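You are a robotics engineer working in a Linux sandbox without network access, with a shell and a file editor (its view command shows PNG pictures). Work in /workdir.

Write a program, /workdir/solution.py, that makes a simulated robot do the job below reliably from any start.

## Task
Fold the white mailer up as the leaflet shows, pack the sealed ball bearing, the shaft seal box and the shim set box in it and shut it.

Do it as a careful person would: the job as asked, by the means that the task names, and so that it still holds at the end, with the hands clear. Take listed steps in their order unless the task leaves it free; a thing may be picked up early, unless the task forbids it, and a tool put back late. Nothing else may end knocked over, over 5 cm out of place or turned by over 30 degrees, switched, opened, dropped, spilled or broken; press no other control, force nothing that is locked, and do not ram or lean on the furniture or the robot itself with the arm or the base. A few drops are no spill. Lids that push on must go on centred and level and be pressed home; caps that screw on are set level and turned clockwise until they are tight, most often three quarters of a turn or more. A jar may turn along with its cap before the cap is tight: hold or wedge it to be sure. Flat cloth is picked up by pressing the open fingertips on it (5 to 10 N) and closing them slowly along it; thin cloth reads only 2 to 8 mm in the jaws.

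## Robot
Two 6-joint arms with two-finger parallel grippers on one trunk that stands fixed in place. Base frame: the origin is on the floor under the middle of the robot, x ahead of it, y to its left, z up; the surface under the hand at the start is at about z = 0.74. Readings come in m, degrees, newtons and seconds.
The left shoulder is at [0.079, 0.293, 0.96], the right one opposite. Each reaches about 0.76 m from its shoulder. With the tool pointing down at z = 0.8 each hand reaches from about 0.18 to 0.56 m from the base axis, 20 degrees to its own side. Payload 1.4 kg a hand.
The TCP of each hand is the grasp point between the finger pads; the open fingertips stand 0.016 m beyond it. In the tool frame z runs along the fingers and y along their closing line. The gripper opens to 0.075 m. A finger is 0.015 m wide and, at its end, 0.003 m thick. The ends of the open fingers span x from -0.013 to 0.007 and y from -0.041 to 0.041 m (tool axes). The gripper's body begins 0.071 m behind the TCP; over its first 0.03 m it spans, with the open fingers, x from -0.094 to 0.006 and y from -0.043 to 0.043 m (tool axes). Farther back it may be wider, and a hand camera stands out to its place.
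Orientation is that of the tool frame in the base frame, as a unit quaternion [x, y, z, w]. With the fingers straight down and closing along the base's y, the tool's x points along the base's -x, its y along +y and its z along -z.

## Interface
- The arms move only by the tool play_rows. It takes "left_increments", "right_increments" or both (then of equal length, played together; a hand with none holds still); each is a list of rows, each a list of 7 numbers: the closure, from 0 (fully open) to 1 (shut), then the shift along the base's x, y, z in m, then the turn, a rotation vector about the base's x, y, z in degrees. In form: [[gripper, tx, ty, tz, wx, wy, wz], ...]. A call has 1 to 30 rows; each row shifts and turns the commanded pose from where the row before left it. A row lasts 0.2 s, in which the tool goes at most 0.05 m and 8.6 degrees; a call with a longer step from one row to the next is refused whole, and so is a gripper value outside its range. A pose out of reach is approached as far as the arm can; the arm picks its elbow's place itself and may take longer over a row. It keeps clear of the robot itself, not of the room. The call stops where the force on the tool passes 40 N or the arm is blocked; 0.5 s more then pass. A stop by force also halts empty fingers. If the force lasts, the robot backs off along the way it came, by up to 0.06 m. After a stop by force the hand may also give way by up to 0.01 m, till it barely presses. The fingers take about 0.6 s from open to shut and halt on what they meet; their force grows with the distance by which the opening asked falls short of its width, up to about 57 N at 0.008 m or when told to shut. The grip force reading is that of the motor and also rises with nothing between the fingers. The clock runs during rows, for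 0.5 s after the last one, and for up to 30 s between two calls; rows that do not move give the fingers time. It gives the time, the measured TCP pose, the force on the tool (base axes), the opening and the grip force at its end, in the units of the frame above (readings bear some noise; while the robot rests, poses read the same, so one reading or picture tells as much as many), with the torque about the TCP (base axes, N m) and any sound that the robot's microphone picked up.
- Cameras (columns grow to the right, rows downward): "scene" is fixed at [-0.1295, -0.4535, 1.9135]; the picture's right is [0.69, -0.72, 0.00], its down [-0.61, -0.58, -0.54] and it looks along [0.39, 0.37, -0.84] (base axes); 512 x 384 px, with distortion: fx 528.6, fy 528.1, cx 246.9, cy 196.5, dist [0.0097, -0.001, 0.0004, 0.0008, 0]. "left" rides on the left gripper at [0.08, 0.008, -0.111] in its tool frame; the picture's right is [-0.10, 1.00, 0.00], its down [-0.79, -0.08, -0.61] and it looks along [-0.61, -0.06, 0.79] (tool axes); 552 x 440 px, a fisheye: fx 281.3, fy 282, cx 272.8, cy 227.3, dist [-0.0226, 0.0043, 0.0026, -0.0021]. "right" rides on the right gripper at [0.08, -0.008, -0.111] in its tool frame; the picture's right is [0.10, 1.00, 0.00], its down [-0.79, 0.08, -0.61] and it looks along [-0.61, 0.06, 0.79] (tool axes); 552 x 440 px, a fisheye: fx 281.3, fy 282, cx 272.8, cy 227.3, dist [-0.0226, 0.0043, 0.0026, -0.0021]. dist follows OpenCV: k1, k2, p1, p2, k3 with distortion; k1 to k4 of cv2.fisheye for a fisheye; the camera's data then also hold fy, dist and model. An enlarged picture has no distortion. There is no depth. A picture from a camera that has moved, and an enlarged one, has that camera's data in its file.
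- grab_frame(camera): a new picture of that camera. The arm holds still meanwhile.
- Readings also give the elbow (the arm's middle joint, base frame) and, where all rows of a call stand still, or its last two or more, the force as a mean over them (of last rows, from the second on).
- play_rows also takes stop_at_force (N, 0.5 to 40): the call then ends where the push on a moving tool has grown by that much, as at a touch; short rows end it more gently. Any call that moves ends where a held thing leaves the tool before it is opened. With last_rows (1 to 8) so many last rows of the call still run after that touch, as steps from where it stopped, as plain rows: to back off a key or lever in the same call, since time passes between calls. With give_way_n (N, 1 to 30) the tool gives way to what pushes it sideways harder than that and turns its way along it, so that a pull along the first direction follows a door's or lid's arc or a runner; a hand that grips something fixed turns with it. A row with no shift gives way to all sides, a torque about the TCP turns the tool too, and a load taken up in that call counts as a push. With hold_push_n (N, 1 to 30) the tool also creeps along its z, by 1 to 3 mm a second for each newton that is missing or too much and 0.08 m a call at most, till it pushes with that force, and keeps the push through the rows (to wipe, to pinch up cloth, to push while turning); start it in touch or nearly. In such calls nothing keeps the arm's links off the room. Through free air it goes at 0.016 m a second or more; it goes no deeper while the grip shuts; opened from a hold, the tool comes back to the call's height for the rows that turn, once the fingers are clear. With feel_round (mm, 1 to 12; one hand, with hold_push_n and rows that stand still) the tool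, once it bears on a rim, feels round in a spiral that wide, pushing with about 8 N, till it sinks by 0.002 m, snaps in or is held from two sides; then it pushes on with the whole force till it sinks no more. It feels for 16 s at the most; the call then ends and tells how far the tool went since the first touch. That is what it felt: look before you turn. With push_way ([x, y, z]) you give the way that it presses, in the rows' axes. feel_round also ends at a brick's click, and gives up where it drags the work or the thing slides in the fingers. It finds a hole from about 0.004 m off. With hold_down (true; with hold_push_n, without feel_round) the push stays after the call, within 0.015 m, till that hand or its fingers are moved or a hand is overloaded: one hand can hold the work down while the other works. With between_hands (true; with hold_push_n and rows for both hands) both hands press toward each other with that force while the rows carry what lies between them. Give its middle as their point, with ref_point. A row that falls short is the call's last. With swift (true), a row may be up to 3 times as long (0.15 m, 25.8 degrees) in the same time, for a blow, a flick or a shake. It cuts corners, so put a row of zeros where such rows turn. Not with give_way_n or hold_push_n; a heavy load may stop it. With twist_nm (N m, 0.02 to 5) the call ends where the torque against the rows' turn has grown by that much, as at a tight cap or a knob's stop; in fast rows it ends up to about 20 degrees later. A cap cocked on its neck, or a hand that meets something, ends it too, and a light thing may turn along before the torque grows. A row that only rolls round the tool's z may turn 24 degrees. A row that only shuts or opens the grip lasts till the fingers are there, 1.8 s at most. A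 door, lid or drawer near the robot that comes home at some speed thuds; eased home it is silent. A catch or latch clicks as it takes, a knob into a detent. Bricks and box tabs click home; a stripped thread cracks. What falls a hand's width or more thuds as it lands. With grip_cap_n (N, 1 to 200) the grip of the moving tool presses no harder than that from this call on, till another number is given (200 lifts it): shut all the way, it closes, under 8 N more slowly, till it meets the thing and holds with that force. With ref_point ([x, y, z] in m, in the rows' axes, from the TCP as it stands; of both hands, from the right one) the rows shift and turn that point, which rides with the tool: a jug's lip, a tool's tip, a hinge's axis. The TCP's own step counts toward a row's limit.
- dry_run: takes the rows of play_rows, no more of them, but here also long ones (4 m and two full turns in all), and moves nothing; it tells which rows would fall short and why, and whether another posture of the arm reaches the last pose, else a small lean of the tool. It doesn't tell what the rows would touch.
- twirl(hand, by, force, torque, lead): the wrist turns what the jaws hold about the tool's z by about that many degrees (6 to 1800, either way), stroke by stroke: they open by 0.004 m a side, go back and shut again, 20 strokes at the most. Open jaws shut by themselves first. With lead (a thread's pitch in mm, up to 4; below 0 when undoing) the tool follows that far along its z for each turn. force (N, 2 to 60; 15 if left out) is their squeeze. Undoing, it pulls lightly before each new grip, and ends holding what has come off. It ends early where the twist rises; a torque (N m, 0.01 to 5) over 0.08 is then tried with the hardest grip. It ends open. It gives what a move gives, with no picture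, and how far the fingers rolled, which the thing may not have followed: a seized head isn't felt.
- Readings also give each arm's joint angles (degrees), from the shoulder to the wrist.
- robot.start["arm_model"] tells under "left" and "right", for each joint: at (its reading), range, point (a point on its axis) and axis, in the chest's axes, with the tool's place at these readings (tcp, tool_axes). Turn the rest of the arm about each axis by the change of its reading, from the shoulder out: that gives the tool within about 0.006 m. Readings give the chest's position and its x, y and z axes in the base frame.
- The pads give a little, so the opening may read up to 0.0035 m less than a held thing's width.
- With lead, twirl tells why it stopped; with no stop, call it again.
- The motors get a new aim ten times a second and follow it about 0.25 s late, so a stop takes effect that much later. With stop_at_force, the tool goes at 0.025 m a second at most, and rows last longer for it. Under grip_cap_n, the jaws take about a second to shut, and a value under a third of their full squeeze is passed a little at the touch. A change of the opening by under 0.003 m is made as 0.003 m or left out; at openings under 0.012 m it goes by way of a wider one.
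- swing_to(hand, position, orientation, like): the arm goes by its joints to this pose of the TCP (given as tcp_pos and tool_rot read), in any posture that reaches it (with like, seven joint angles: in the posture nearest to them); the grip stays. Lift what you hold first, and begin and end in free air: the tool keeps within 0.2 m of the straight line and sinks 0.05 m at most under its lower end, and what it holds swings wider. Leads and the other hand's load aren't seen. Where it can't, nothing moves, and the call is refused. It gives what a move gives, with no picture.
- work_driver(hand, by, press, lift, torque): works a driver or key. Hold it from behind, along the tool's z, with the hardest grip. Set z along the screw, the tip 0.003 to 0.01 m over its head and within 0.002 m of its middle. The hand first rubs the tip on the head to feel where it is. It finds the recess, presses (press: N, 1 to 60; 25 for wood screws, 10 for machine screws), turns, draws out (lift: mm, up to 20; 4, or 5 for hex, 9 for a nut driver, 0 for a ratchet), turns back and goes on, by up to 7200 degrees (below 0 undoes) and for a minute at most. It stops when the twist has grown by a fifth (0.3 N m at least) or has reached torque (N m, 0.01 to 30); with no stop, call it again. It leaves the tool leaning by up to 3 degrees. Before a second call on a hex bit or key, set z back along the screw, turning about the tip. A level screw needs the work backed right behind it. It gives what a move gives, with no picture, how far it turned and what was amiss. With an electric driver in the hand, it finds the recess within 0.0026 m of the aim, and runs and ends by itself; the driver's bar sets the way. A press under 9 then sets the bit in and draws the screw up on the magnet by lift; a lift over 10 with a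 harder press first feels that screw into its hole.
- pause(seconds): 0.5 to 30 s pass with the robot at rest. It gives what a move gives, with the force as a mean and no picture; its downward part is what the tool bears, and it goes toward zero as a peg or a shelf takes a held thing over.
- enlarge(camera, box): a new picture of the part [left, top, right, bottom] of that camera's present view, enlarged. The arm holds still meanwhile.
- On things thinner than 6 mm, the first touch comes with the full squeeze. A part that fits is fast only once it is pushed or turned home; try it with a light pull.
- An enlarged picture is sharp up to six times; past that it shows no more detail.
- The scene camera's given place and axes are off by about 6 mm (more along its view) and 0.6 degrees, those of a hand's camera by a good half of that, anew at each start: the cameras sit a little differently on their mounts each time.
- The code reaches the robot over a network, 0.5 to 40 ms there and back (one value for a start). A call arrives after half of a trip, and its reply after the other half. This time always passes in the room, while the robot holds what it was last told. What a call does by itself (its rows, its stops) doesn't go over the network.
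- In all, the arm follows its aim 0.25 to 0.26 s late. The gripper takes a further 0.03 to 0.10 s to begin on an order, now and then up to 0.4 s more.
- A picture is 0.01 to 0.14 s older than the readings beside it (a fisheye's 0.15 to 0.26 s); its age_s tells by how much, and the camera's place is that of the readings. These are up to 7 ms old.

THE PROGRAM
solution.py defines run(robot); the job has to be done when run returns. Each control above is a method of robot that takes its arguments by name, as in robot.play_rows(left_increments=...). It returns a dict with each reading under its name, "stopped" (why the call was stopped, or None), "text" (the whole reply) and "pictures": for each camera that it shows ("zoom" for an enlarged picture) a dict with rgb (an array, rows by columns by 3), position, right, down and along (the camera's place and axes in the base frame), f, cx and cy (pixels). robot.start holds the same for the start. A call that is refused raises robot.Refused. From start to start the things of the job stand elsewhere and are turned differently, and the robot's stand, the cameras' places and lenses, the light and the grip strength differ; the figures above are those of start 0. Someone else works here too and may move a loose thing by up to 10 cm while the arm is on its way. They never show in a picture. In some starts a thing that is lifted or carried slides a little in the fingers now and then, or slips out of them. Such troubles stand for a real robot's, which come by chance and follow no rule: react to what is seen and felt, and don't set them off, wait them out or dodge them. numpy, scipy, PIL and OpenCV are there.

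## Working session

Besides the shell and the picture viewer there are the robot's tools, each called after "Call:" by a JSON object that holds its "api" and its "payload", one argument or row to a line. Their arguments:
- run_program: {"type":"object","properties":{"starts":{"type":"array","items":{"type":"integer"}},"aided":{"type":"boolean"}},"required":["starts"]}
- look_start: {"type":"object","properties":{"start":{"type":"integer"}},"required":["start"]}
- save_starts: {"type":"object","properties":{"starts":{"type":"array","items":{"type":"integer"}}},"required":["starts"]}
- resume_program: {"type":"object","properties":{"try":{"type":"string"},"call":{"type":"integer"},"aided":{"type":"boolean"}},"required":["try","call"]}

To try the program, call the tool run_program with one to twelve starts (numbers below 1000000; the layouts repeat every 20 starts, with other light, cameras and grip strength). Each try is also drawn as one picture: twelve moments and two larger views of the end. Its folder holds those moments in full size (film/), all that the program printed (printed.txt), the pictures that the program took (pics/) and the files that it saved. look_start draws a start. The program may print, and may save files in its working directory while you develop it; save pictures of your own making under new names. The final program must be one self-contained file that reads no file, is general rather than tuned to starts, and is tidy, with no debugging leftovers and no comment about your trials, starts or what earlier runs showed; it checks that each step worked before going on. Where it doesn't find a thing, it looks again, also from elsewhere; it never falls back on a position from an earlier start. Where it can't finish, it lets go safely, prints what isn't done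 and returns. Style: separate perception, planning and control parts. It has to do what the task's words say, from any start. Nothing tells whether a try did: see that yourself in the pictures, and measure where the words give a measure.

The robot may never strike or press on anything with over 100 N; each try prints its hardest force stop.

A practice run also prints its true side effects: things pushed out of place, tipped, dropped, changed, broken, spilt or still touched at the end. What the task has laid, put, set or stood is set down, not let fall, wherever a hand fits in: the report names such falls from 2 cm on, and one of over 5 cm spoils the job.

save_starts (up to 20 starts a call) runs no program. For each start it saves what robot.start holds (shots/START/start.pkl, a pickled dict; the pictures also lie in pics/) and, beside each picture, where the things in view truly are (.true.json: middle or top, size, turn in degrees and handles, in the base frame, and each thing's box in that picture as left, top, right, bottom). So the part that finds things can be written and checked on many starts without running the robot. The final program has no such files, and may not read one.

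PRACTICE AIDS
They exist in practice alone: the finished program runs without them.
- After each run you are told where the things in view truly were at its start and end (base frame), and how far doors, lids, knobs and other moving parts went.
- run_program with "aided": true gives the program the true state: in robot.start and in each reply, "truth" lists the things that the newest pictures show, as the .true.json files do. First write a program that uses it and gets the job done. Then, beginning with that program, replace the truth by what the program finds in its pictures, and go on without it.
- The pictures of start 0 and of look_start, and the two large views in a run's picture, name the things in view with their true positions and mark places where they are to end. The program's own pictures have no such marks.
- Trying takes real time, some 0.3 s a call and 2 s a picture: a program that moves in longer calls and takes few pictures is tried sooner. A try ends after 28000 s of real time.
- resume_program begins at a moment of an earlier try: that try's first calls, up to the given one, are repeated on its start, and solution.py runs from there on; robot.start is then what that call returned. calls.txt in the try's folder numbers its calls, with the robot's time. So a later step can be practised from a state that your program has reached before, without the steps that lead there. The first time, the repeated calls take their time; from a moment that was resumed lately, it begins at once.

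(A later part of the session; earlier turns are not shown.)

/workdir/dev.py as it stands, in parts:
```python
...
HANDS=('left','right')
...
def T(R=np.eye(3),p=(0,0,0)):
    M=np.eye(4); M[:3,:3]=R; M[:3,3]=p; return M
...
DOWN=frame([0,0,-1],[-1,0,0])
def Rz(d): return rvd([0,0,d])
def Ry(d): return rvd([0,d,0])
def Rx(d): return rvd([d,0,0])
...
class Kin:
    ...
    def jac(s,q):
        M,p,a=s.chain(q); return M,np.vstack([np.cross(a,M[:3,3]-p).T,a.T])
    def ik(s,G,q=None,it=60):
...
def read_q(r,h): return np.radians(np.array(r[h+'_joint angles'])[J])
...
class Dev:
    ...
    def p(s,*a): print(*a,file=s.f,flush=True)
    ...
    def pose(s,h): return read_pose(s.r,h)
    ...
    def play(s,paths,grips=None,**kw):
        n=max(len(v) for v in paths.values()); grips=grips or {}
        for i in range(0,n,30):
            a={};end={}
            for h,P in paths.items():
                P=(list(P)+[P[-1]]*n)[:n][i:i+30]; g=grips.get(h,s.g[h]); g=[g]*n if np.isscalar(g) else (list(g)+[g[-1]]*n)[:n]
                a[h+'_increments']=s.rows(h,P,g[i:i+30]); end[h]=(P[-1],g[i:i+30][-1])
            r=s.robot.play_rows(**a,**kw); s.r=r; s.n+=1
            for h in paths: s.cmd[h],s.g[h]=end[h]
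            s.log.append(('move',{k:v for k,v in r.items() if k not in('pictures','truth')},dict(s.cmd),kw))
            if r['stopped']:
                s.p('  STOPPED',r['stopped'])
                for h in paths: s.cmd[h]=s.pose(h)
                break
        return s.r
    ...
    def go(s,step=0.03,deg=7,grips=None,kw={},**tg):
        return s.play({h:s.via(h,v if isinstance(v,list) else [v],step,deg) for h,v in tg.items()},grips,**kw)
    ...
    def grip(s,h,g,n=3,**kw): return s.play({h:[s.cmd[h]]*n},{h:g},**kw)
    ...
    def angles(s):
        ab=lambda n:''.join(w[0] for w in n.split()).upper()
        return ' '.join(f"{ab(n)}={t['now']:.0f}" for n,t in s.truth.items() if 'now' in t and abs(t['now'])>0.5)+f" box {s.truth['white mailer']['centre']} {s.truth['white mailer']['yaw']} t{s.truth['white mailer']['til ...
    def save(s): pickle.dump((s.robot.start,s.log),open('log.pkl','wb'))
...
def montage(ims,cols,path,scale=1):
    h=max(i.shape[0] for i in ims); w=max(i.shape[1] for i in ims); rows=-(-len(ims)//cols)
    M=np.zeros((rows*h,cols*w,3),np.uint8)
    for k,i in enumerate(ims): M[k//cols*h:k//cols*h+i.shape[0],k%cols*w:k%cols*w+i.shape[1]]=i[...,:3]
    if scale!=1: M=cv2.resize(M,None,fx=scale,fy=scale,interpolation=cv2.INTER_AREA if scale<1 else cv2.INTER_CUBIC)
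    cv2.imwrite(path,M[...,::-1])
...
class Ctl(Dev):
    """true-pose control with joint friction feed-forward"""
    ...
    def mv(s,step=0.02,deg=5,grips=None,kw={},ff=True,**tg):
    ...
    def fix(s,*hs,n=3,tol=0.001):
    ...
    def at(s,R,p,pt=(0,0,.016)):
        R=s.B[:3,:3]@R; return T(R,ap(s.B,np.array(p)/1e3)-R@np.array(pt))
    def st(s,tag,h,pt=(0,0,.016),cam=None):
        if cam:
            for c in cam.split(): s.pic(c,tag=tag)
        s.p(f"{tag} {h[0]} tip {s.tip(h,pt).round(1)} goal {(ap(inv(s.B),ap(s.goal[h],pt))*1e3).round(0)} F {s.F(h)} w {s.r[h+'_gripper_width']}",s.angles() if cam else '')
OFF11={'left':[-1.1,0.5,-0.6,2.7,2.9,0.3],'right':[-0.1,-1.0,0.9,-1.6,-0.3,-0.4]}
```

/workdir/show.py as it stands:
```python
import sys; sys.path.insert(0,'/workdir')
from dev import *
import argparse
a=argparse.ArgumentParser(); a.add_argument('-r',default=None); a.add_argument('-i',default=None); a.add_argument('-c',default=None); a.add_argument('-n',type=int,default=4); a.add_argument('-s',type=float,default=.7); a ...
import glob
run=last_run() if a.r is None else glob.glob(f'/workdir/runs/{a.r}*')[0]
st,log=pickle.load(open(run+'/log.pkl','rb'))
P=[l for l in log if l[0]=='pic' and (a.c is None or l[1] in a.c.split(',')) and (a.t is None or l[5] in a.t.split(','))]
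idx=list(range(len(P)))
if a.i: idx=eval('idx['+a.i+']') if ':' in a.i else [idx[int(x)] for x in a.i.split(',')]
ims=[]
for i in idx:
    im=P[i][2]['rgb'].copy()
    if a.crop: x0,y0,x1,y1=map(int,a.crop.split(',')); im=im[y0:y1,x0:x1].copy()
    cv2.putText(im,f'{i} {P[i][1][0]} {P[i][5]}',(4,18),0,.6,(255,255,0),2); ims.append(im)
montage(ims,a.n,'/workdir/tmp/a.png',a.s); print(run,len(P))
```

Call:
{"api": "run_program", "payload": {
  "starts": [11],
  "aided": true
}}

```text
start 11: the program ran to its end; ended at 60 s after 59 calls; force stops 0; side effects: kit mailer is still touched; picture: runs/008_start11/film.png
truly, at the start (base frame, m): white mailer middle [0.331, -0.001, 0.741], turned -90.0 degrees; sealed ball bearing middle [0.477, 0.334, 0.75], turned -121.0 degrees; white mailer inside top [0.335, -0.001, 0.743], turned -90.0 degrees; shaft seal box middle [0.584, -0.193, 0.749], turned -78.0 degrees; shim set box middle [0.42, -0.291, 0.748], turned 17.0 degrees; white mailer right outer wall middle [0.331, -0.131, 0.741], turned to 0.0 degrees (shut 90.0, open 0.0); white mailer right wall top middle [0.331, -0.166, 0.741], turned to 0.0 degrees (shut 90.0, open 0.0); white mailer right front ear middle [0.239, -0.123, 0.741], turned to -0.0 degrees (shut 90.0, open 0.0); white mailer right inner wall middle [0.331, -0.2, 0.741], turned to 0.0 degrees (shut 90.0, open 0.0); white mailer right back ear middle [0.423, -0.123, 0.741], turned to 0.0 degrees (shut 90.0, open 0.0); white mailer left front ear middle [0.24, 0.122, 0.741], turned to -0.0 degrees (shut 90.0, open 0.0); white mailer front wall middle [0.238, -0.001, 0.741], turned to 0.0 degrees (shut 90.0, open 0.0); white mailer left outer wall middle [0.331, 0.129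, 0.741], turned to 0.0 degrees (shut 90.0, open 0.0); white mailer left wall top middle [0.331, 0.164, 0.741], turned to 0.0 degrees (shut 90.0, open 0.0); white mailer back wall middle [0.424, -0.001, 0.741], turned to -0.0 degrees (shut 90.0, open 0.0); white mailer left inner wall middle [0.332, 0.198, 0.741], turned to 0.0 degrees (shut 90.0, open 0.0)
truly, at the end (base frame, m): white mailer middle [0.331, -0.002, 0.741], turned -90.0 degrees; sealed ball bearing middle [0.477, 0.334, 0.75], turned -121.0 degrees; white mailer inside top [0.335, -0.002, 0.743], turned -90.0 degrees; shaft seal box middle [0.584, -0.193, 0.749], turned -78.0 degrees; shim set box middle [0.42, -0.291, 0.748], turned 17.0 degrees; white mailer right inner wall middle [0.331, -0.201, 0.742], turned to 0.7 degrees (shut 90.0, open 0.0); white mailer left outer wall middle [0.332, 0.128, 0.742], turned to 0.0 degrees (shut 90.0, open 0.0); white mailer right wall top middle [0.331, -0.166, 0.742], turned to 0.6 degrees (shut 90.0, open 0.0); white mailer left wall top middle [0.332, 0.163, 0.742], turned to -0.0 degrees (shut 90.0, open 0.0); white mailer left back ear middle [0.423, 0.121, 0.742], turned to 0.0 degrees (shut 90.0, open 0.0); white mailer right outer wall middle [0.331, -0.132, 0.741], turned to -0.0 degrees (shut 90.0, open 0.0); white mailer back wall middle [0.424, -0.002, 0.741], turned to 0.0 degrees (shut 90.0, open 0.0); white mailer left front ear middle [0.24, 0.121, 0.742], turned to 0.0 degrees (shut 90.0, open 0.0); white mailer front wall middle [0.239, -0.001, 0.741], turned to 0.0 degrees (shut 90.0, open 0.0); white mailer left inner wall middle [0.332, 0.198, 0.742], turned to -0.0 degrees (shut 90.0, open 0.0); white mailer right back ear middle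 [0.423, -0.124, 0.742], turned to 0.0 degrees (shut 90.0, open 0.0)
truly, parts that move: white mailer right outer wall turns from 90 (shut) to 0 (open) degrees: 0 at the start, 0 to 5.8 on the way, -0 at the end; white mailer right wall top turns from 90 (shut) to 0 (open) degrees: 0 at the start, 0 to 5.3 on the way, 0.6 at the end; white mailer right front ear turns from 90 (shut) to 0 (open) degrees: -0 at the start, -0 to -0 on the way, -0 at the end; white mailer right inner wall turns from 90 (shut) to 0 (open) degrees: 0 at the start, 0 to 4.9 on the way, 0.7 at the end; white mailer right back ear turns from 90 (shut) to 0 (open) degrees: 0 at the start, 0 to 0 on the way, 0 at the end; white mailer left front ear turns from 90 (shut) to 0 (open) degrees: -0 at the start, -0 to -0 on the way, 0 at the end; white mailer front wall turns from 90 (shut) to 0 (open) degrees: 0 at the start, 0 to 0 on the way, 0 at the end; white mailer left outer wall turns from 90 (shut) to 0 (open) degrees: 0 at the start, 0 to 0 on the way, 0 at the end
```

```bash
cd /workdir; cat $(ls -d runs/* | tail -1)/log.txt
```

```text
in 5 15 r tip [   1.  -227.2    0.2] goal [   0. -214.    0.] F [-1.8 -4.5  0.4] w 0.075  box [0.331, -0.001, 0.741] -90.0 t0
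up r tip [   1.7 -225.3   22.2] goal [   0. -212.   24.] F [-0.1 -5.1 -2.6] w 0.075 ROW=6 RWT=4 RIW=4 box [0.331, -0.001, 0.741] -90.0 t0
off r tip [   3.9 -249.9   29.3] goal [   0. -250.   30.] F [ 2.4  0.5 -0.5] w 0.075 RIW=1 box [0.331, -0.001, 0.741] -90.0 t0
in 15 15 r tip [   1.  -227.2   -0.1] goal [   0. -214.    0.] F [-0.3 -3.   2.5] w 0.075 RIW=1 box [0.331, -0.001, 0.741] -90.0 t0
up r tip [   1.2 -225.3   20.8] goal [   0. -212.   24.] F [-0.1 -4.5 -1.4] w 0.075 ROW=6 RWT=4 RIW=4 box [0.331, -0.001, 0.741] -90.0 t0
off r tip [   7.3 -251.5   29.3] goal [   0. -250.   30.] F [ 2.4  0.1 -1.4] w 0.075 RIW=1 box [0.331, -0.001, 0.741] -90.0 t0
in 25 15 r tip [   2.  -227.6    0.4] goal [   0. -214.    0.] F [ 1.5 -5.3  3.9] w 0.075 RIW=1 box [0.331, -0.001, 0.741] -90.0 t0
up r tip [   2.4 -225.9   20.8] goal [   0. -212.   24.] F [-0.1 -2.7 -2. ] w 0.075 ROW=6 RWT=4 RIW=4 box [0.331, -0.001, 0.741] -90.0 t0
off r tip [   6.4 -251.6   29.3] goal [   0. -250.   30.] F [-0.1 -0.5 -0.9] w 0.075 RIW=1 box [0.331, -0.001, 0.741] -90.0 t0
in 5 25 r tip [   0.7 -226.9    1.7] goal [   0. -204.    0.] F [-1.3 -6.6  2.3] w 0.075 RWT=2 RIW=1 box [0.331, -0.001, 0.741] -90.0 t0
up r tip [   1.4 -224.9   21.9] goal [   0. -202.   22.] F [-0.2 -4.9 -1. ] w 0.075 ROW=5 RWT=5 RIW=5 box [0.331, -0.001, 0.741] -90.0 t0
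off r tip [  -1.2 -253.3   30.8] goal [   0. -250.   30.] F [ 1.2  0.4 -1.2] w 0.075  box [0.331, -0.001, 0.741] -90.0 t0
in 15 25 r tip [  -0.2 -227.    -0.8] goal [   0. -204.    0.] F [-2.1 -5.6  3.6] w 0.075  box [0.331, -0.001, 0.741] -90.0 t0
up r tip [   0.3 -225.8   19.4] goal [   0. -202.   22.] F [ 1.6 -4.8 -2.4] w 0.075 ROW=5 RWT=5 RIW=4 box [0.331, -0.001, 0.741] -90.0 t0
off r tip [   3.6 -250.6   28.9] goal [   0. -250.   30.] F [ 2.3  0.9 -1.7] w 0.075 RIW=1 box [0.331, -0.001, 0.741] -90.0 t0
in 25 25 r tip [   1.1 -227.2   -0.3] goal [   0. -204.    0.] F [ 0.2 -7.1  9.7] w 0.075  box [0.331, -0.001, 0.741] -90.0 t0
up r tip [   1.8 -226.1   16.7] goal [   0. -202.   22.] F [-0.1 -6.3 -1.3] w 0.075 ROW=3 RWT=4 RIW=4 box [0.331, -0.001, 0.741] -90.0 t0
off r tip [   0.5 -251.5   28. ] goal [   0. -250.   30.] F [ 0.1  0.4 -1.2] w 0.075 RWT=1 RIW=1 box [0.331, -0.002, 0.741] -90.0 t0
```

```bash
cd /workdir
cat > solution.py <<'EOF'
import sys; sys.path.insert(0,'/workdir')
from dev import *
def run(robot):
    d=Ctl(robot,OFF11)
    try: exp(d)
    finally: d.save()
def exp(d):
    RL=Rx(-40)@DOWN
    lo=(0,0.0375,0.016)
    RR=Ry(-15)@Rz(90)@DOWN
    assert (RR@[0,1,0])[0]<0 and (RR@[0,0,1])[0]>0
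    V=-60
    d.mv(left=d.at(RL,[30,80,30]),right=d.at(RR,[-135,V,30],lo),grips={'left':1})
    d.mv(left=d.at(RL,[30,80,8]),right=d.at(RR,[-135,V,8],lo),step=.01)
    d.fix('left','right')
    d.mv(left=d.at(RL,[30,80,-18]),step=.004)
    def arc(a,r): return [-61.5-r*np.cos(np.radians(a)),V,r*np.sin(np.radians(a))]
    def arc2(a,over): p=arc(a,62.7); return [p[0]+over,V,p[2]]
    d.mv(right=[d.at(RR,[-135,V,-1],lo),d.at(RR,[-124+15,V,0],lo)],step=.004)
    d.st(f'in','right',lo,'right')
    d.mv(right=[d.at(RR,arc2(a,15),lo) for a in (5,10,15,20,25,30)],step=.005)
    d.st(f'up','right',lo,'right')
    d.mv(right=[d.at(RR,[-90,V,30],lo),d.at(RR,[-82,V,30],lo)],step=.005)
    d.st(f'up','right',lo,'right')
    d.mv(right=[d.at(RR,[-130,V,15],lo)],step=.01)
    d.st(f'rel','right',lo,'right')
    for a in (90,110,130,150,170):
        P=[d.at(RR,[-110,V,15],lo),d.at(RR,[-85,V,35],lo)]+[d.at(RR,np.array(arc(b,42))+[0,0,2],lo) for b in range(80,a+1,10)]
        d.mv(right=P,step=.01)
        d.st(f'fold{a}','right',lo,'right')
        d.mv(right=P[::-1]+[d.at(RR,[-130,V,15],lo)],step=.015)
        d.st(f'rel','right',lo,'right')
        d.robot.pause(seconds=10)
        d.st(f'wait','right',lo,'right')
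EOF
```

```text
(no output)
```

Call:
{"api": "run_program", "payload": {
  "starts": [11],
  "aided": true
}}

```text
start 11: the program ran to its end; ended at 103 s after 44 calls; force stops 0; side effects: kit mailer is still touched; picture: runs/009_start11/film.png
truly, at the start (base frame, m): white mailer middle [0.331, -0.001, 0.741], turned -90.0 degrees; sealed ball bearing middle [0.477, 0.334, 0.75], turned -121.0 degrees; white mailer inside top [0.335, -0.001, 0.743], turned -90.0 degrees; shaft seal box middle [0.584, -0.193, 0.749], turned -78.0 degrees; shim set box middle [0.42, -0.291, 0.748], turned 17.0 degrees; white mailer right outer wall middle [0.331, -0.131, 0.741], turned to 0.0 degrees (shut 90.0, open 0.0); white mailer right wall top middle [0.331, -0.166, 0.741], turned to 0.0 degrees (shut 90.0, open 0.0); white mailer right front ear middle [0.239, -0.123, 0.741], turned to -0.0 degrees (shut 90.0, open 0.0); white mailer right inner wall middle [0.331, -0.2, 0.741], turned to 0.0 degrees (shut 90.0, open 0.0); white mailer right back ear middle [0.423, -0.123, 0.741], turned to 0.0 degrees (shut 90.0, open 0.0); white mailer left front ear middle [0.24, 0.122, 0.741], turned to -0.0 degrees (shut 90.0, open 0.0); white mailer front wall middle [0.238, -0.001, 0.741], turned to 0.0 degrees (shut 90.0, open 0.0); white mailer left outer wall middle [0.331, 0.129, 0.741], turned to 0.0 degrees (shut 90.0, open 0.0); white mailer left wall top middle [0.331, 0.164, 0.741], turned to 0.0 degrees (shut 90.0, open 0.0); white mailer back wall middle [0.424, -0.001, 0.741], turned to -0.0 degrees (shut 90.0, open 0.0); white mailer left inner wall middle [0.332, 0.198, 0.741], turned to 0.0 degrees (shut 90.0, open 0.0)
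truly, at the end (base frame, m): white mailer middle [0.333, -0.008, 0.741], turned -90.0 degrees; sealed ball bearing middle [0.477, 0.334, 0.75], turned -121.0 degrees; white mailer inside top [0.337, -0.008, 0.743], turned -90.0 degrees; shaft seal box middle [0.584, -0.193, 0.749], turned -78.0 degrees; shim set box middle [0.42, -0.291, 0.748], turned 17.0 degrees; white mailer left outer wall middle [0.333, 0.122, 0.742], turned to 0.0 degrees (shut 90.0, open 0.0); white mailer left back ear middle [0.425, 0.114, 0.742], turned to 0.0 degrees (shut 90.0, open 0.0); white mailer front wall middle [0.24, -0.008, 0.742], turned to 0.0 degrees (shut 90.0, open 0.0); white mailer right front ear middle [0.241, -0.13, 0.742], turned to 0.0 degrees (shut 90.0, open 0.0); white mailer left wall top middle [0.333, 0.157, 0.742], turned to -0.0 degrees (shut 90.0, open 0.0); white mailer back wall middle [0.426, -0.009, 0.741], turned to 0.0 degrees (shut 90.0, open 0.0); white mailer left inner wall middle [0.333, 0.191, 0.742], turned to -0.0 degrees (shut 90.0, open 0.0); white mailer right outer wall middle [0.332, -0.138, 0.742], turned to 0.0 degrees (shut 90.0, open 0.0); white mailer left front ear middle [0.241, 0.114, 0.742], turned to 0.0 degrees (shut 90.0, open 0.0); white mailer right wall top middle [0.332, -0.173, 0.742], turned to 0.0 degrees (shut 90.0, open 0.0); white mailer left lid wing middle [0.518, 0.102, 0.742], turned to 0.0 degrees (shut 90.0, open 0.0)
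truly, parts that move: white mailer right outer wall turns from 90 (shut) to 0 (open) degrees: 0 at the start, 0 to 0 on the way, 0 at the end; white mailer right wall top turns from 90 (shut) to 0 (open) degrees: 0 at the start, 0 to 0 on the way, 0 at the end; white mailer right front ear turns from 90 (shut) to 0 (open) degrees: -0 at the start, -0 to -0 on the way, 0 at the end; white mailer right inner wall turns from 90 (shut) to 0 (open) degrees: 0 at the start, 0 to 0 on the way, 0 at the end; white mailer right back ear turns from 90 (shut) to 0 (open) degrees: 0 at the start, 0 to 0 on the way, 0 at the end; white mailer left front ear turns from 90 (shut) to 0 (open) degrees: -0 at the start, -0 to -0 on the way, 0 at the end; white mailer front wall turns from 90 (shut) to 0 (open) degrees: 0 at the start, 0 to 0 on the way, 0 at the end; white mailer left outer wall turns from 90 (shut) to 0 (open) degrees: 0 at the start, 0 to 0 on the way, 0 at the end
```

```bash
cd /workdir; cat $(ls -d runs/* | tail -1)/log.txt; python3 show.py -i 1,2,3,4,5,10,16,17
```

```text
in r tip [-102.6  -54.8   20.9] goal [-109.  -60.    0.] F [-2.6 -1.6  1. ] w 0.075  box [0.332, -0.007, 0.741] -90.0 t0
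up r tip [-92.4 -43.4  45.3] goal [-101.  -60.   31.] F [ 0.3 -0.2 -1.9] w 0.075  box [0.332, -0.007, 0.741] -90.0 t0
up r tip [-75.8 -42.2  43.8] goal [-82. -60.  30.] F [-2.  -2.3  0.1] w 0.075  box [0.332, -0.007, 0.741] -90.0 t0
rel r tip [-117.2  -61.    38.8] goal [-130.  -60.   15.] F [ 0.7  1.8 -0.9] w 0.075  box [0.332, -0.007, 0.741] -90.0 t0
fold90 r tip [-53.8 -35.1  53.6] goal [-62. -60.  44.] F [-1.5 -2.   0. ] w 0.075  box [0.332, -0.007, 0.741] -90.0 t0
rel r tip [-116.8  -59.1   39.6] goal [-130.  -60.   15.] F [0.6 1.3 0. ] w 0.075  box [0.332, -0.007, 0.741] -90.0 t0
wait r tip [-116.8  -59.1   39.6] goal [-130.  -60.   15.] F [0.6 1.3 0. ] w 0.075  box [0.332, -0.007, 0.741] -90.0 t0
fold110 r tip [-38.5 -29.2  52.3] goal [-47. -60.  41.] F [-1.6 -1.2  1.1] w 0.075  box [0.332, -0.008, 0.741] -90.0 t0
rel r tip [-116.4  -60.    39.9] goal [-130.  -60.   15.] F [1.  1.3 0.1] w 0.075  box [0.332, -0.008, 0.741] -90.0 t0
wait r tip [-116.4  -60.    39.9] goal [-130.  -60.   15.] F [1.  1.3 0.1] w 0.075  box [0.332, -0.008, 0.741] -90.0 t0
fold130 r tip [-29.1 -29.2  44. ] goal [-35. -60.  34.] F [-0.5 -0.7 -0.4] w 0.075  box [0.332, -0.008, 0.741] -90.0 t0
rel r tip [-116.8  -58.5   40.5] goal [-130.  -60.   15.] F [ 1.9  1.  -1.2] w 0.075  box [0.332, -0.008, 0.741] -90.0 t0
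wait r tip [-116.8  -58.5   40.5] goal [-130.  -60.   15.] F [ 1.9  1.  -1.2] w 0.075  box [0.332, -0.008, 0.741] -90.0 t0
fold150 r tip [-24.3 -32.8  34.2] goal [-25. -60.  23.] F [-1.2 -2.3  0.1] w 0.075  box [0.332, -0.008, 0.741] -90.0 t0
rel r tip [-115.3  -58.8   40.6] goal [-130.  -60.   15.] F [ 1.1  1.8 -0.6] w 0.075  box [0.333, -0.008, 0.741] -90.0 t0
wait r tip [-115.3  -58.8   40.6] goal [-130.  -60.   15.] F [ 1.1  1.8 -0.6] w 0.075  box [0.333, -0.008, 0.741] -90.0 t0
fold170 r tip [-17.4 -31.7  26. ] goal [-20. -60.   9.] F [-1.6 -0.8  0.7] w 0.075  box [0.333, -0.008, 0.741] -90.0 t0
rel r tip [-115.4  -58.7   40.8] goal [-130.  -60.   15.] F [ 1.8  1.8 -0.9] w 0.075  box [0.333, -0.008, 0.741] -90.0 t0
wait r tip [-115.4  -58.7   40.8] goal [-130.  -60.   15.] F [ 1.8  1.8 -0.9] w 0.075  box [0.333, -0.008, 0.741] -90.0 t0
/workdir/runs/009_start11 19
```

View /workdir/tmp/a.png

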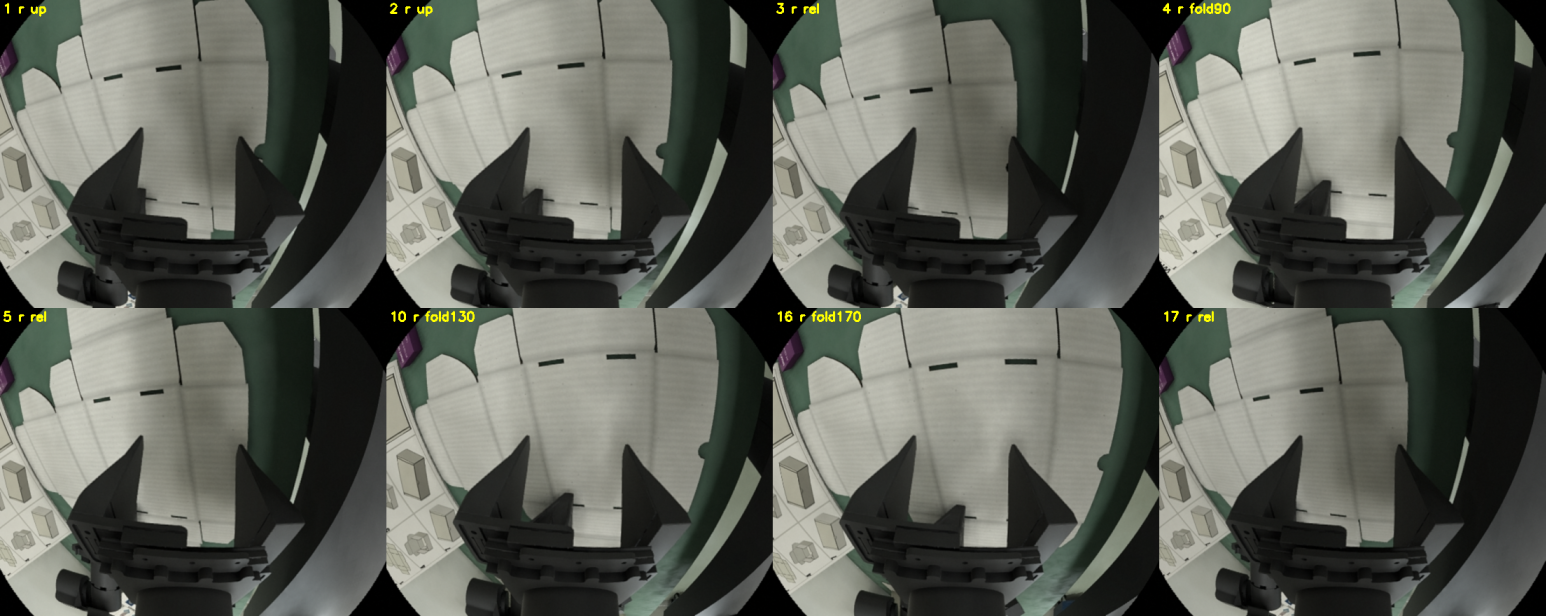

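```bash
cd /workdir; python3 - <<'EOF'
import pickle
st,log=pickle.load(open('runs/009_start11/log.pkl','rb'))
for l in log[:12]:
    if l[0]=='move':
        t=l[1]['text']; print([x for x in t.split('\n') if not x.startswith(('left_','right_','chest')) and 'allow a turn' not in x], l[1]['right_tcp_pos'], l[2]['right'][:3,3])
import sys; sys.path.insert(0,'/workdir')
from dev import *
ims=[cv2.imread(f)[...,::-1] for f in ['runs/009_start11/film/'+sorted(os.listdir('runs/009_start11/film'))[1],'shots/1/pics/000_scene.png','shots/19/pics/000_scene.png','shots/16/pics/000_scene.png','shots/18/pics/000_scene.png','shots/14/pics/000_scene.png']]
montage(ims,3,'tmp/a.png')
EOF
```

```text
['time: 4.0', "right hand out of reach, approached as far as the arm can: row 17 (row 17: the arm would meet the robot's body; short by 0.007 m and 4.0 degrees)"] [0.2384, -0.0721, 0.8175] [ 0.22731819 -0.06720488  0.78771923]
['time: 5.1'] [0.2382, -0.0725, 0.7982] [ 0.22697069 -0.06805277  0.76560026]
['time: 5.8', "right hand out of reach, approached as far as the arm can: row 1 (row 1: the arm would meet the robot's body; short by 0.012 m and 6.0 degrees)"] [0.2386, -0.0718, 0.798] [ 0.21673394 -0.05955344  0.74594934]
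['time: 6.5', "right hand out of reach, approached as far as the arm can: row 1 (row 1: the arm would meet the robot's body; short by 0.011 m and 6.0 degrees)"] [0.2386, -0.0717, 0.798] [ 0.20507706 -0.05321359  0.72882359]
['time: 7.3', "right hand out of reach, approached as far as the arm can: row 1 (row 1: the arm would meet the robot's body; short by 0.011 m and 6.0 degrees)"] [0.2386, -0.0717, 0.798] [ 0.19251227 -0.04839246  0.7142836 ]
['time: 9.2'] [0.2386, -0.0717, 0.798] [ 0.19251227 -0.04839246  0.7142836 ]
['time: 11.7'] [0.2611, -0.0632, 0.7851] [ 0.21547482 -0.03715982  0.70520918]
['time: 14.7'] [0.2713, -0.0515, 0.8097] [ 0.22821192 -0.01720851  0.74622189]
['time: 16.2'] [0.2877, -0.0499, 0.8084] [ 0.24326125 -0.02242768  0.72897002]
```

View /workdir/tmp/a.png

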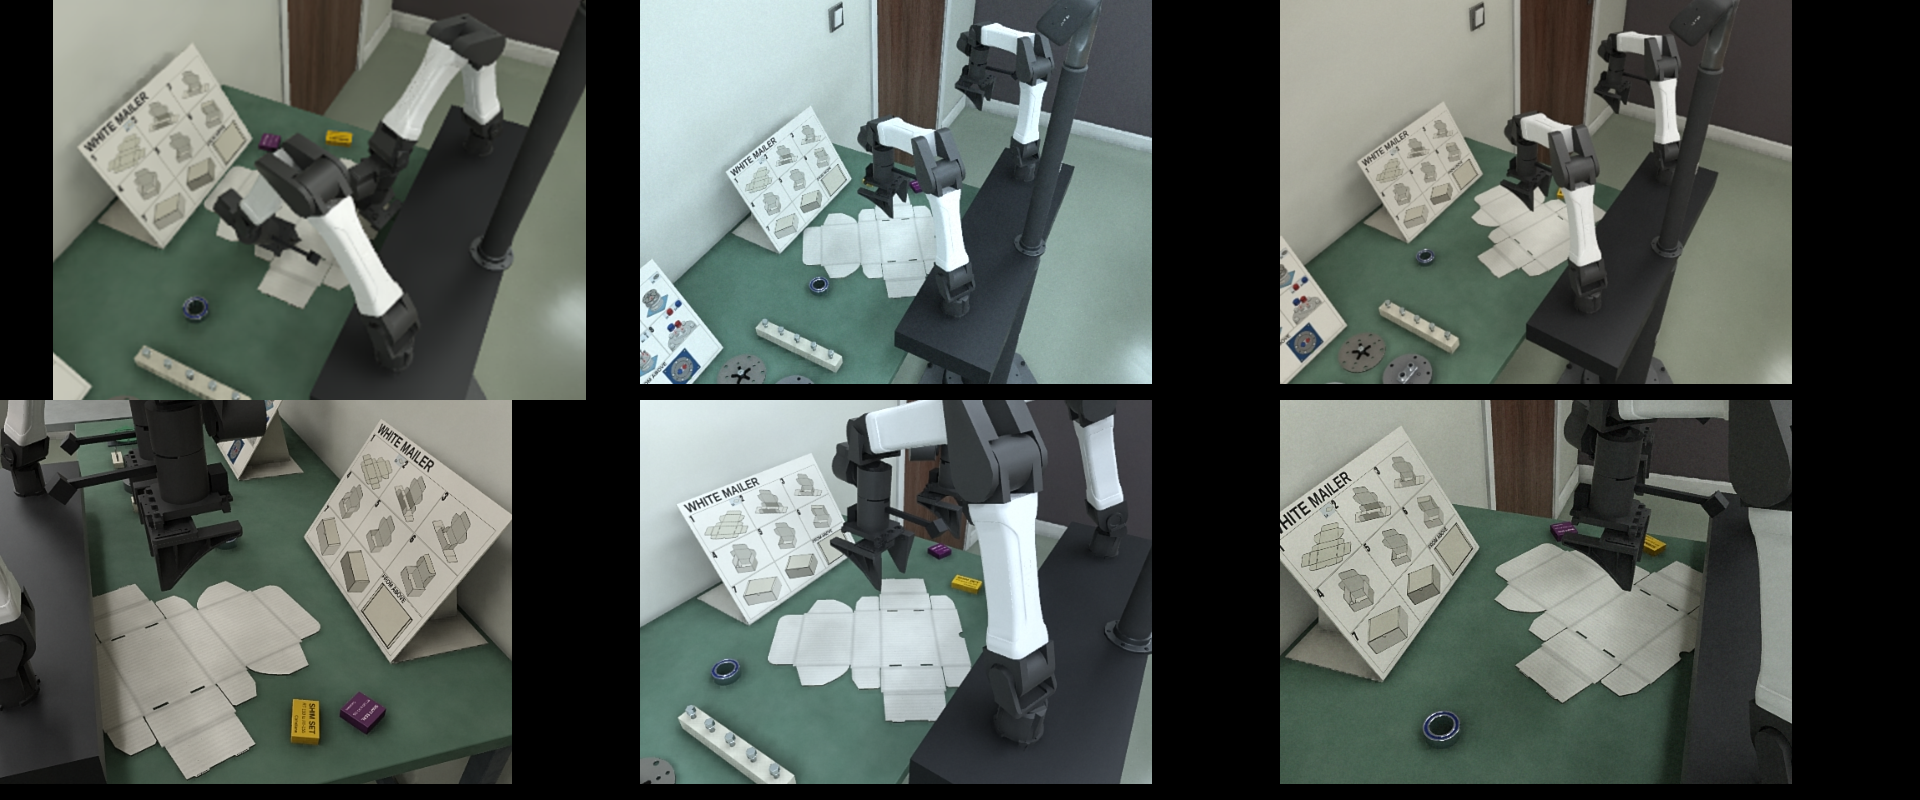

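```bash
cd /workdir; python3 - <<'EOF'
s=open('dev.py').read()
s=s.replace("""            if r['stopped']:
                s.p('  STOPPED',r['stopped'])""","""            note=[x for x in r['text'].split('\\n') if not x.startswith(('left_','right_','chest','time')) and 'allow a turn' not in x]
            if note: s.p('  NOTE',note)
            if any('out of reach' in x for x in note): r['stopped']=r['stopped'] or 'reach'
            if r['stopped']:
                s.p('  STOPPED',r['stopped'])""")
open('dev.py','w').write(s)
s=open('solution.py').read()
s=s.replace("lo=(0,0.0375,0.016)","lo=(0,0.02,0.016)").replace("Ry(-15)","Ry(-6)").replace("grips={'left':1}","grips={'left':1,'right':1-40/75}").replace("[-130,V,15]","[-125,V,15]")
open('solution.py','w').write(s)
EOF
```

```text
(no output)
```

Call:
{"api": "run_program", "payload": {
  "starts": [11],
  "aided": true
}}

```text
start 11: the program ran to its end; ended at 98 s after 41 calls; force stops 0; side effects: kit mailer is still touched; picture: runs/010_start11/film.png
truly, at the start (base frame, m): white mailer middle [0.331, -0.001, 0.741], turned -90.0 degrees; sealed ball bearing middle [0.477, 0.334, 0.75], turned -121.0 degrees; white mailer inside top [0.335, -0.001, 0.743], turned -90.0 degrees; shaft seal box middle [0.584, -0.193, 0.749], turned -78.0 degrees; shim set box middle [0.42, -0.291, 0.748], turned 17.0 degrees; white mailer right outer wall middle [0.331, -0.131, 0.741], turned to 0.0 degrees (shut 90.0, open 0.0); white mailer right wall top middle [0.331, -0.166, 0.741], turned to 0.0 degrees (shut 90.0, open 0.0); white mailer right front ear middle [0.239, -0.123, 0.741], turned to -0.0 degrees (shut 90.0, open 0.0); white mailer right inner wall middle [0.331, -0.2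, 0.741], turned to 0.0 degrees (shut 90.0, open 0.0); white mailer right back ear middle [0.423, -0.123, 0.741], turned to 0.0 degrees (shut 90.0, open 0.0); white mailer left front ear middle [0.24, 0.122, 0.741], turned to -0.0 degrees (shut 90.0, open 0.0); white mailer front wall middle [0.238, -0.001, 0.741], turned to 0.0 degrees (shut 90.0, open 0.0); white mailer left outer wall middle [0.331, 0.129, 0.741], turned to 0.0 degrees (shut 90.0, open 0.0); white mailer left wall top middle [0.331, 0.164, 0.741], turned to 0.0 degrees (shut 90.0, open 0.0); white mailer back wall middle [0.424, -0.001, 0.741], turned to -0.0 degrees (shut 90.0, open 0.0); white mailer left inner wall middle [0.332, 0.198, 0.741], turned to 0.0 degrees (shut 90.0, open 0.0)
truly, at the end (base frame, m): white mailer middle [0.334, -0.008, 0.741], turned -89.0 degrees; sealed ball bearing middle [0.477, 0.334, 0.75], turned -121.0 degrees; white mailer inside top [0.338, -0.008, 0.743], turned -89.0 degrees; shaft seal box middle [0.584, -0.193, 0.749], turned -78.0 degrees; shim set box middle [0.42, -0.291, 0.748], turned 17.0 degrees; white mailer front wall middle [0.241, -0.01, 0.742], turned to 0.2 degrees (shut 90.0, open 0.0); white mailer left back ear middle [0.423, 0.116, 0.742], turned to 0.0 degrees (shut 90.0, open 0.0); white mailer left outer wall middle [0.331, 0.122, 0.742], turned to 0.0 degrees (shut 90.0, open 0.0); white mailer right front ear middle [0.244, -0.132, 0.742], turned to 0.0 degrees (shut 90.0, open 0.0); white mailer back wall middle [0.427, -0.006, 0.741], turned to 0.0 degrees (shut 90.0, open 0.0); white mailer left wall top middle [0.33, 0.157, 0.742], turned to -0.0 degrees (shut 90.0, open 0.0); white mailer left inner wall middle [0.33, 0.191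, 0.742], turned to -0.0 degrees (shut 90.0, open 0.0); white mailer right outer wall middle [0.336, -0.138, 0.742], turned to -0.0 degrees (shut 90.0, open 0.0); white mailer left front ear middle [0.239, 0.113, 0.742], turned to 0.0 degrees (shut 90.0, open 0.0); white mailer left lid wing middle [0.517, 0.106, 0.742], turned to 0.0 degrees (shut 90.0, open 0.0); white mailer right wall top middle [0.337, -0.173, 0.742], turned to -0.0 degrees (shut 90.0, open 0.0)
truly, parts that move: white mailer right outer wall turns from 90 (shut) to 0 (open) degrees: 0 at the start, 0 to 0 on the way, -0 at the end; white mailer right wall top turns from 90 (shut) to 0 (open) degrees: 0 at the start, 0 to 0 on the way, -0 at the end; white mailer right front ear turns from 90 (shut) to 0 (open) degrees: -0 at the start, -0 to -0 on the way, 0 at the end; white mailer right inner wall turns from 90 (shut) to 0 (open) degrees: 0 at the start, 0 to 0 on the way, 0 at the end; white mailer right back ear turns from 90 (shut) to 0 (open) degrees: 0 at the start, 0 to 0 on the way, 0 at the end; white mailer left front ear turns from 90 (shut) to 0 (open) degrees: -0 at the start, -0 to -0 on the way, 0 at the end; white mailer front wall turns from 90 (shut) to 0 (open) degrees: 0 at the start, 0 to 0.2 on the way, 0.2 at the end; white mailer left outer wall turns from 90 (shut) to 0 (open) degrees: 0 at the start, 0 to 0 on the way, 0 at the end
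```

```bash
cd /workdir; cat $(ls -d runs/* | tail -1)/log.txt; python3 show.py -i 1,2,3,4,5,10,16,17
```

```text
  NOTE ["right hand out of reach, approached as far as the arm can: row 15 (row 15: the arm would meet the robot's body; short by 0.003 m and 2.0 degrees)"]
  STOPPED reach
  NOTE ["right hand out of reach, approached as far as the arm can: row 5 (row 5: the arm would meet the robot's body; short by 0.004 m and 1.0 degrees)"]
  STOPPED reach
  NOTE ["right hand out of reach, approached as far as the arm can: row 1 (row 1: the arm would meet the robot's body; short by 0.014 m and 2.0 degrees)"]
  STOPPED reach
in r tip [-131.9  -68.4   10.3] goal [-132.  -68.   10.] F [ 0.9 -0.2  1.3] w 0.04  box [0.331, -0.005, 0.741] -90.0 t0
up r tip [-107.9  -63.2   21.4] goal [-101.  -60.   31.] F [ 0.2  0.  -1.1] w 0.04  box [0.334, -0.007, 0.741] -89.0 t0
up r tip [-88.5 -61.3  20.7] goal [-82. -60.  30.] F [-1.2 -1.8  0.3] w 0.04  box [0.334, -0.007, 0.741] -89.0 t0
rel r tip [-125.8  -68.7    6.6] goal [-125.  -60.   15.] F [ 1.   2.  -0.8] w 0.04  box [0.334, -0.007, 0.741] -89.0 t0
fold90 r tip [-62.  -64.9  35.5] goal [-62. -60.  44.] F [-1.  -1.2  0.2] w 0.04  box [0.334, -0.007, 0.741] -89.0 t0
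rel r tip [-127.4  -70.     5.2] goal [-125.  -60.   15.] F [ 0.7  1.9 -0.6] w 0.04  box [0.334, -0.007, 0.741] -89.0 t0
wait r tip [-127.4  -70.     5.2] goal [-125.  -60.   15.] F [ 0.7  1.9 -0.6] w 0.04  box [0.334, -0.007, 0.741] -89.0 t0
fold110 r tip [-48.1 -65.6  32.9] goal [-47. -60.  41.] F [-2.2 -1.2  1.1] w 0.04  box [0.334, -0.008, 0.741] -89.0 t0
rel r tip [-125.9  -68.9    6.3] goal [-125.  -60.   15.] F [ 1.1  2.3 -1.3] w 0.04  box [0.334, -0.008, 0.741] -89.0 t0
wait r tip [-125.9  -68.9    6.3] goal [-125.  -60.   15.] F [ 1.1  2.3 -1.3] w 0.04  box [0.334, -0.008, 0.741] -89.0 t0
fold130 r tip [-36.5 -68.8  25.5] goal [-35. -60.  34.] F [-1.8 -1.1  0.3] w 0.04  box [0.334, -0.008, 0.741] -89.0 t0
rel r tip [-128.4  -70.6    5.8] goal [-125.  -60.   15.] F [ 1.6  1.4 -1.6] w 0.04  box [0.334, -0.008, 0.741] -89.0 t0
wait r tip [-128.4  -70.6    5.8] goal [-125.  -60.   15.] F [ 1.6  1.4 -1.6] w 0.04  box [0.334, -0.008, 0.741] -89.0 t0
fold150 r tip [-28.3 -67.8  15.1] goal [-25. -60.  23.] F [-0.7 -1.5  1.4] w 0.04  box [0.334, -0.008, 0.741] -89.0 t0
rel r tip [-127.   -69.6    7.4] goal [-125.  -60.   15.] F [ 1.   1.7 -1.6] w 0.04  box [0.334, -0.008, 0.741] -89.0 t0
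wait r tip [-127.   -69.6    7.4] goal [-125.  -60.   15.] F [ 1.   1.7 -1.6] w 0.04  box [0.334, -0.008, 0.741] -89.0 t0
fold170 r tip [-23.3 -68.    3.6] goal [-20. -60.   9.] F [-2.5 -2.4  1.5] w 0.04  box [0.334, -0.008, 0.741] -89.0 t0
rel r tip [-127.1  -69.2    6.8] goal [-125.  -60.   15.] F [ 0.7  0.7 -1.7] w 0.04  box [0.334, -0.008, 0.741] -89.0 t0
wait r tip [-127.1  -69.2    6.8] goal [-125.  -60.   15.] F [ 0.7  0.7 -1.7] w 0.04  box [0.334, -0.008, 0.741] -89.0 t0
/workdir/runs/010_start11 19
```

View /workdir/tmp/a.png

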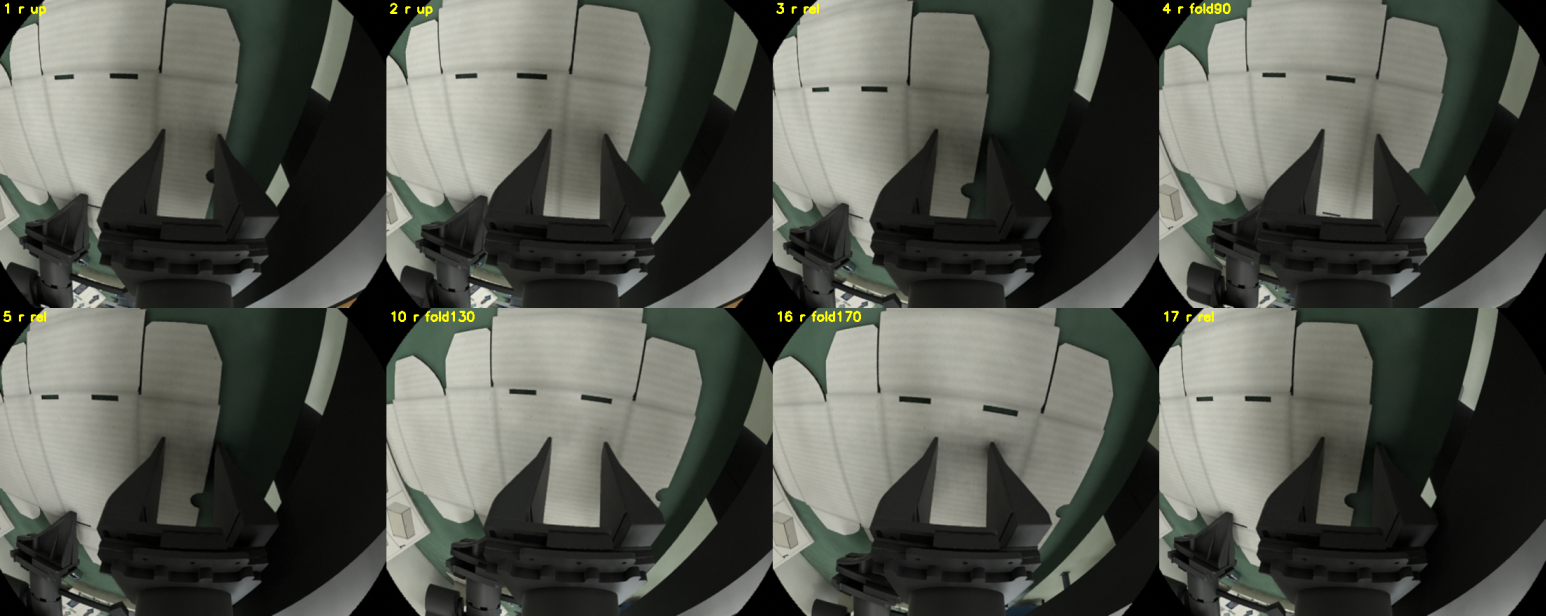

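```bash
cd /workdir; cat > solution.py <<'EOF'
import sys,re; sys.path.insert(0,'/workdir')
from dev import *
def run(robot):
    d=Ctl(robot,OFF11)
    try: exp(d)
    finally: d.save()
def exp(d):
    d.go(left=T(DOWN,[0.3,0.42,0.98]))
    out=[]
    def scan(h,G,dv,g):
        rows=d.rows(h,[G],[g]); rows+=[[g]+list(np.array(dv)/25)+[0,0,0]]*25
        t=d.robot.dry_run(**{h+'_increments':rows})['text']
        m=re.search(r'\(row (\d+): (.*?); short by ([\d.]+) m and ([\d.]+)',t)
        if not m: return None,t
        return int(m.group(1)),m.group(2)[:40],float(m.group(3)),float(m.group(4))
    for g in (0,1):
        d.grip('right',g)
        for name,R in (('down',DOWN),('y90',Rz(90)@DOWN),('y170',Rz(170)@DOWN),('y90t20',Ry(-20)@Rz(90)@DOWN)):
            for z in (0.756,0.79,0.83,0.87,0.91):
                if g==1 and name!='y90': continue
                r=scan('right',T(R,[0.30,-0.05,z]),[-0.2,0,0],g)
                d.p(g,name,z,None if r[0] is None else round(0.30-0.008*(r[0]-1)+r[2],3),r)
    d.go(left=T(DOWN,[0.33,0.10,0.85]),right=T(DOWN,[0.33,-0.15,0.85]))
    d.p(d.pose('left')[:3,3])
    for g in (0,1):
        d.grip('right',g); d.grip('left',g)
        for name,R in (('down',DOWN),('y90',Rz(90)@DOWN),('t30',Rx(30)@DOWN)):
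            r=scan('right',T(R,[0.33,-0.1,0.85]),[0,0.2,0],g)
            d.p(g,name,None if r[0] is None else round(-0.1+0.008*(r[0]-1)-r[2],3),r)
EOF
cat > tmp/kp.py <<'EOF'
import sys; sys.path.insert(0,'/workdir')
from dev import *
for run in ('006_start11','008_start11'):
  st,log=pickle.load(open(f'runs/{run}/log.pkl','rb'))
  for h in HANDS:
    K=Kin(st['arm_model'][h],np.array(st['chest position'])); X=[];Y=[]
    for l in log:
        if l[0]!='move': continue
        q=read_q(l[1],h); qc,e=K.ik(l[2][h],q); M,Jm=K.jac(q)
        X.append(qc-q); Y.append(Jm.T@np.r_[l[1][h+'_wrist_force'],l[1][h+'_wrist_torque']])
    X=np.array(X);Y=np.array(Y)
    print(run,h,[(np.polyfit(X[:,j],Y[:,j],1).round(1).tolist(),round(np.corrcoef(X[:,j],Y[:,j])[0,1],2)) for j in range(6)])
EOF
python3 tmp/kp.py | sed 's/np.float64//g'
```

```text
006_start11 left [([-71.6, -0.5], (-0.94)), ([-70.3, 0.7], (-0.92)), ([-31.7, -0.2], (-0.73)), ([-7.3, -0.1], (-0.7)), ([-10.4, -0.2], (-0.87)), ([-0.1, 0.1], (-0.02))]
006_start11 right [([-64.9, 0.2], (-0.97)), ([-14.8, -0.6], (-0.49)), ([-38.3, -0.1], (-0.89)), ([2.4, 0.1], (0.2)), ([-13.2, 0.0], (-0.95)), ([-7.0, 0.0], (-0.92))]
008_start11 left [([-71.8, -0.4], (-0.88)), ([-72.2, 0.5], (-0.93)), ([-53.1, -0.6], (-0.75)), ([-9.0, 0.1], (-0.67)), ([-10.7, -0.3], (-0.91)), ([-9.2, 0.0], (-0.09))]
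008_start11 right [([-41.6, -0.1], (-0.94)), ([-6.3, -0.1], (-0.3)), ([-27.7, 0.0], (-0.8)), ([-5.3, 0.0], (-0.26)), ([-9.2, 0.0], (-0.65)), ([-5.3, -0.0], (-0.91))]
```

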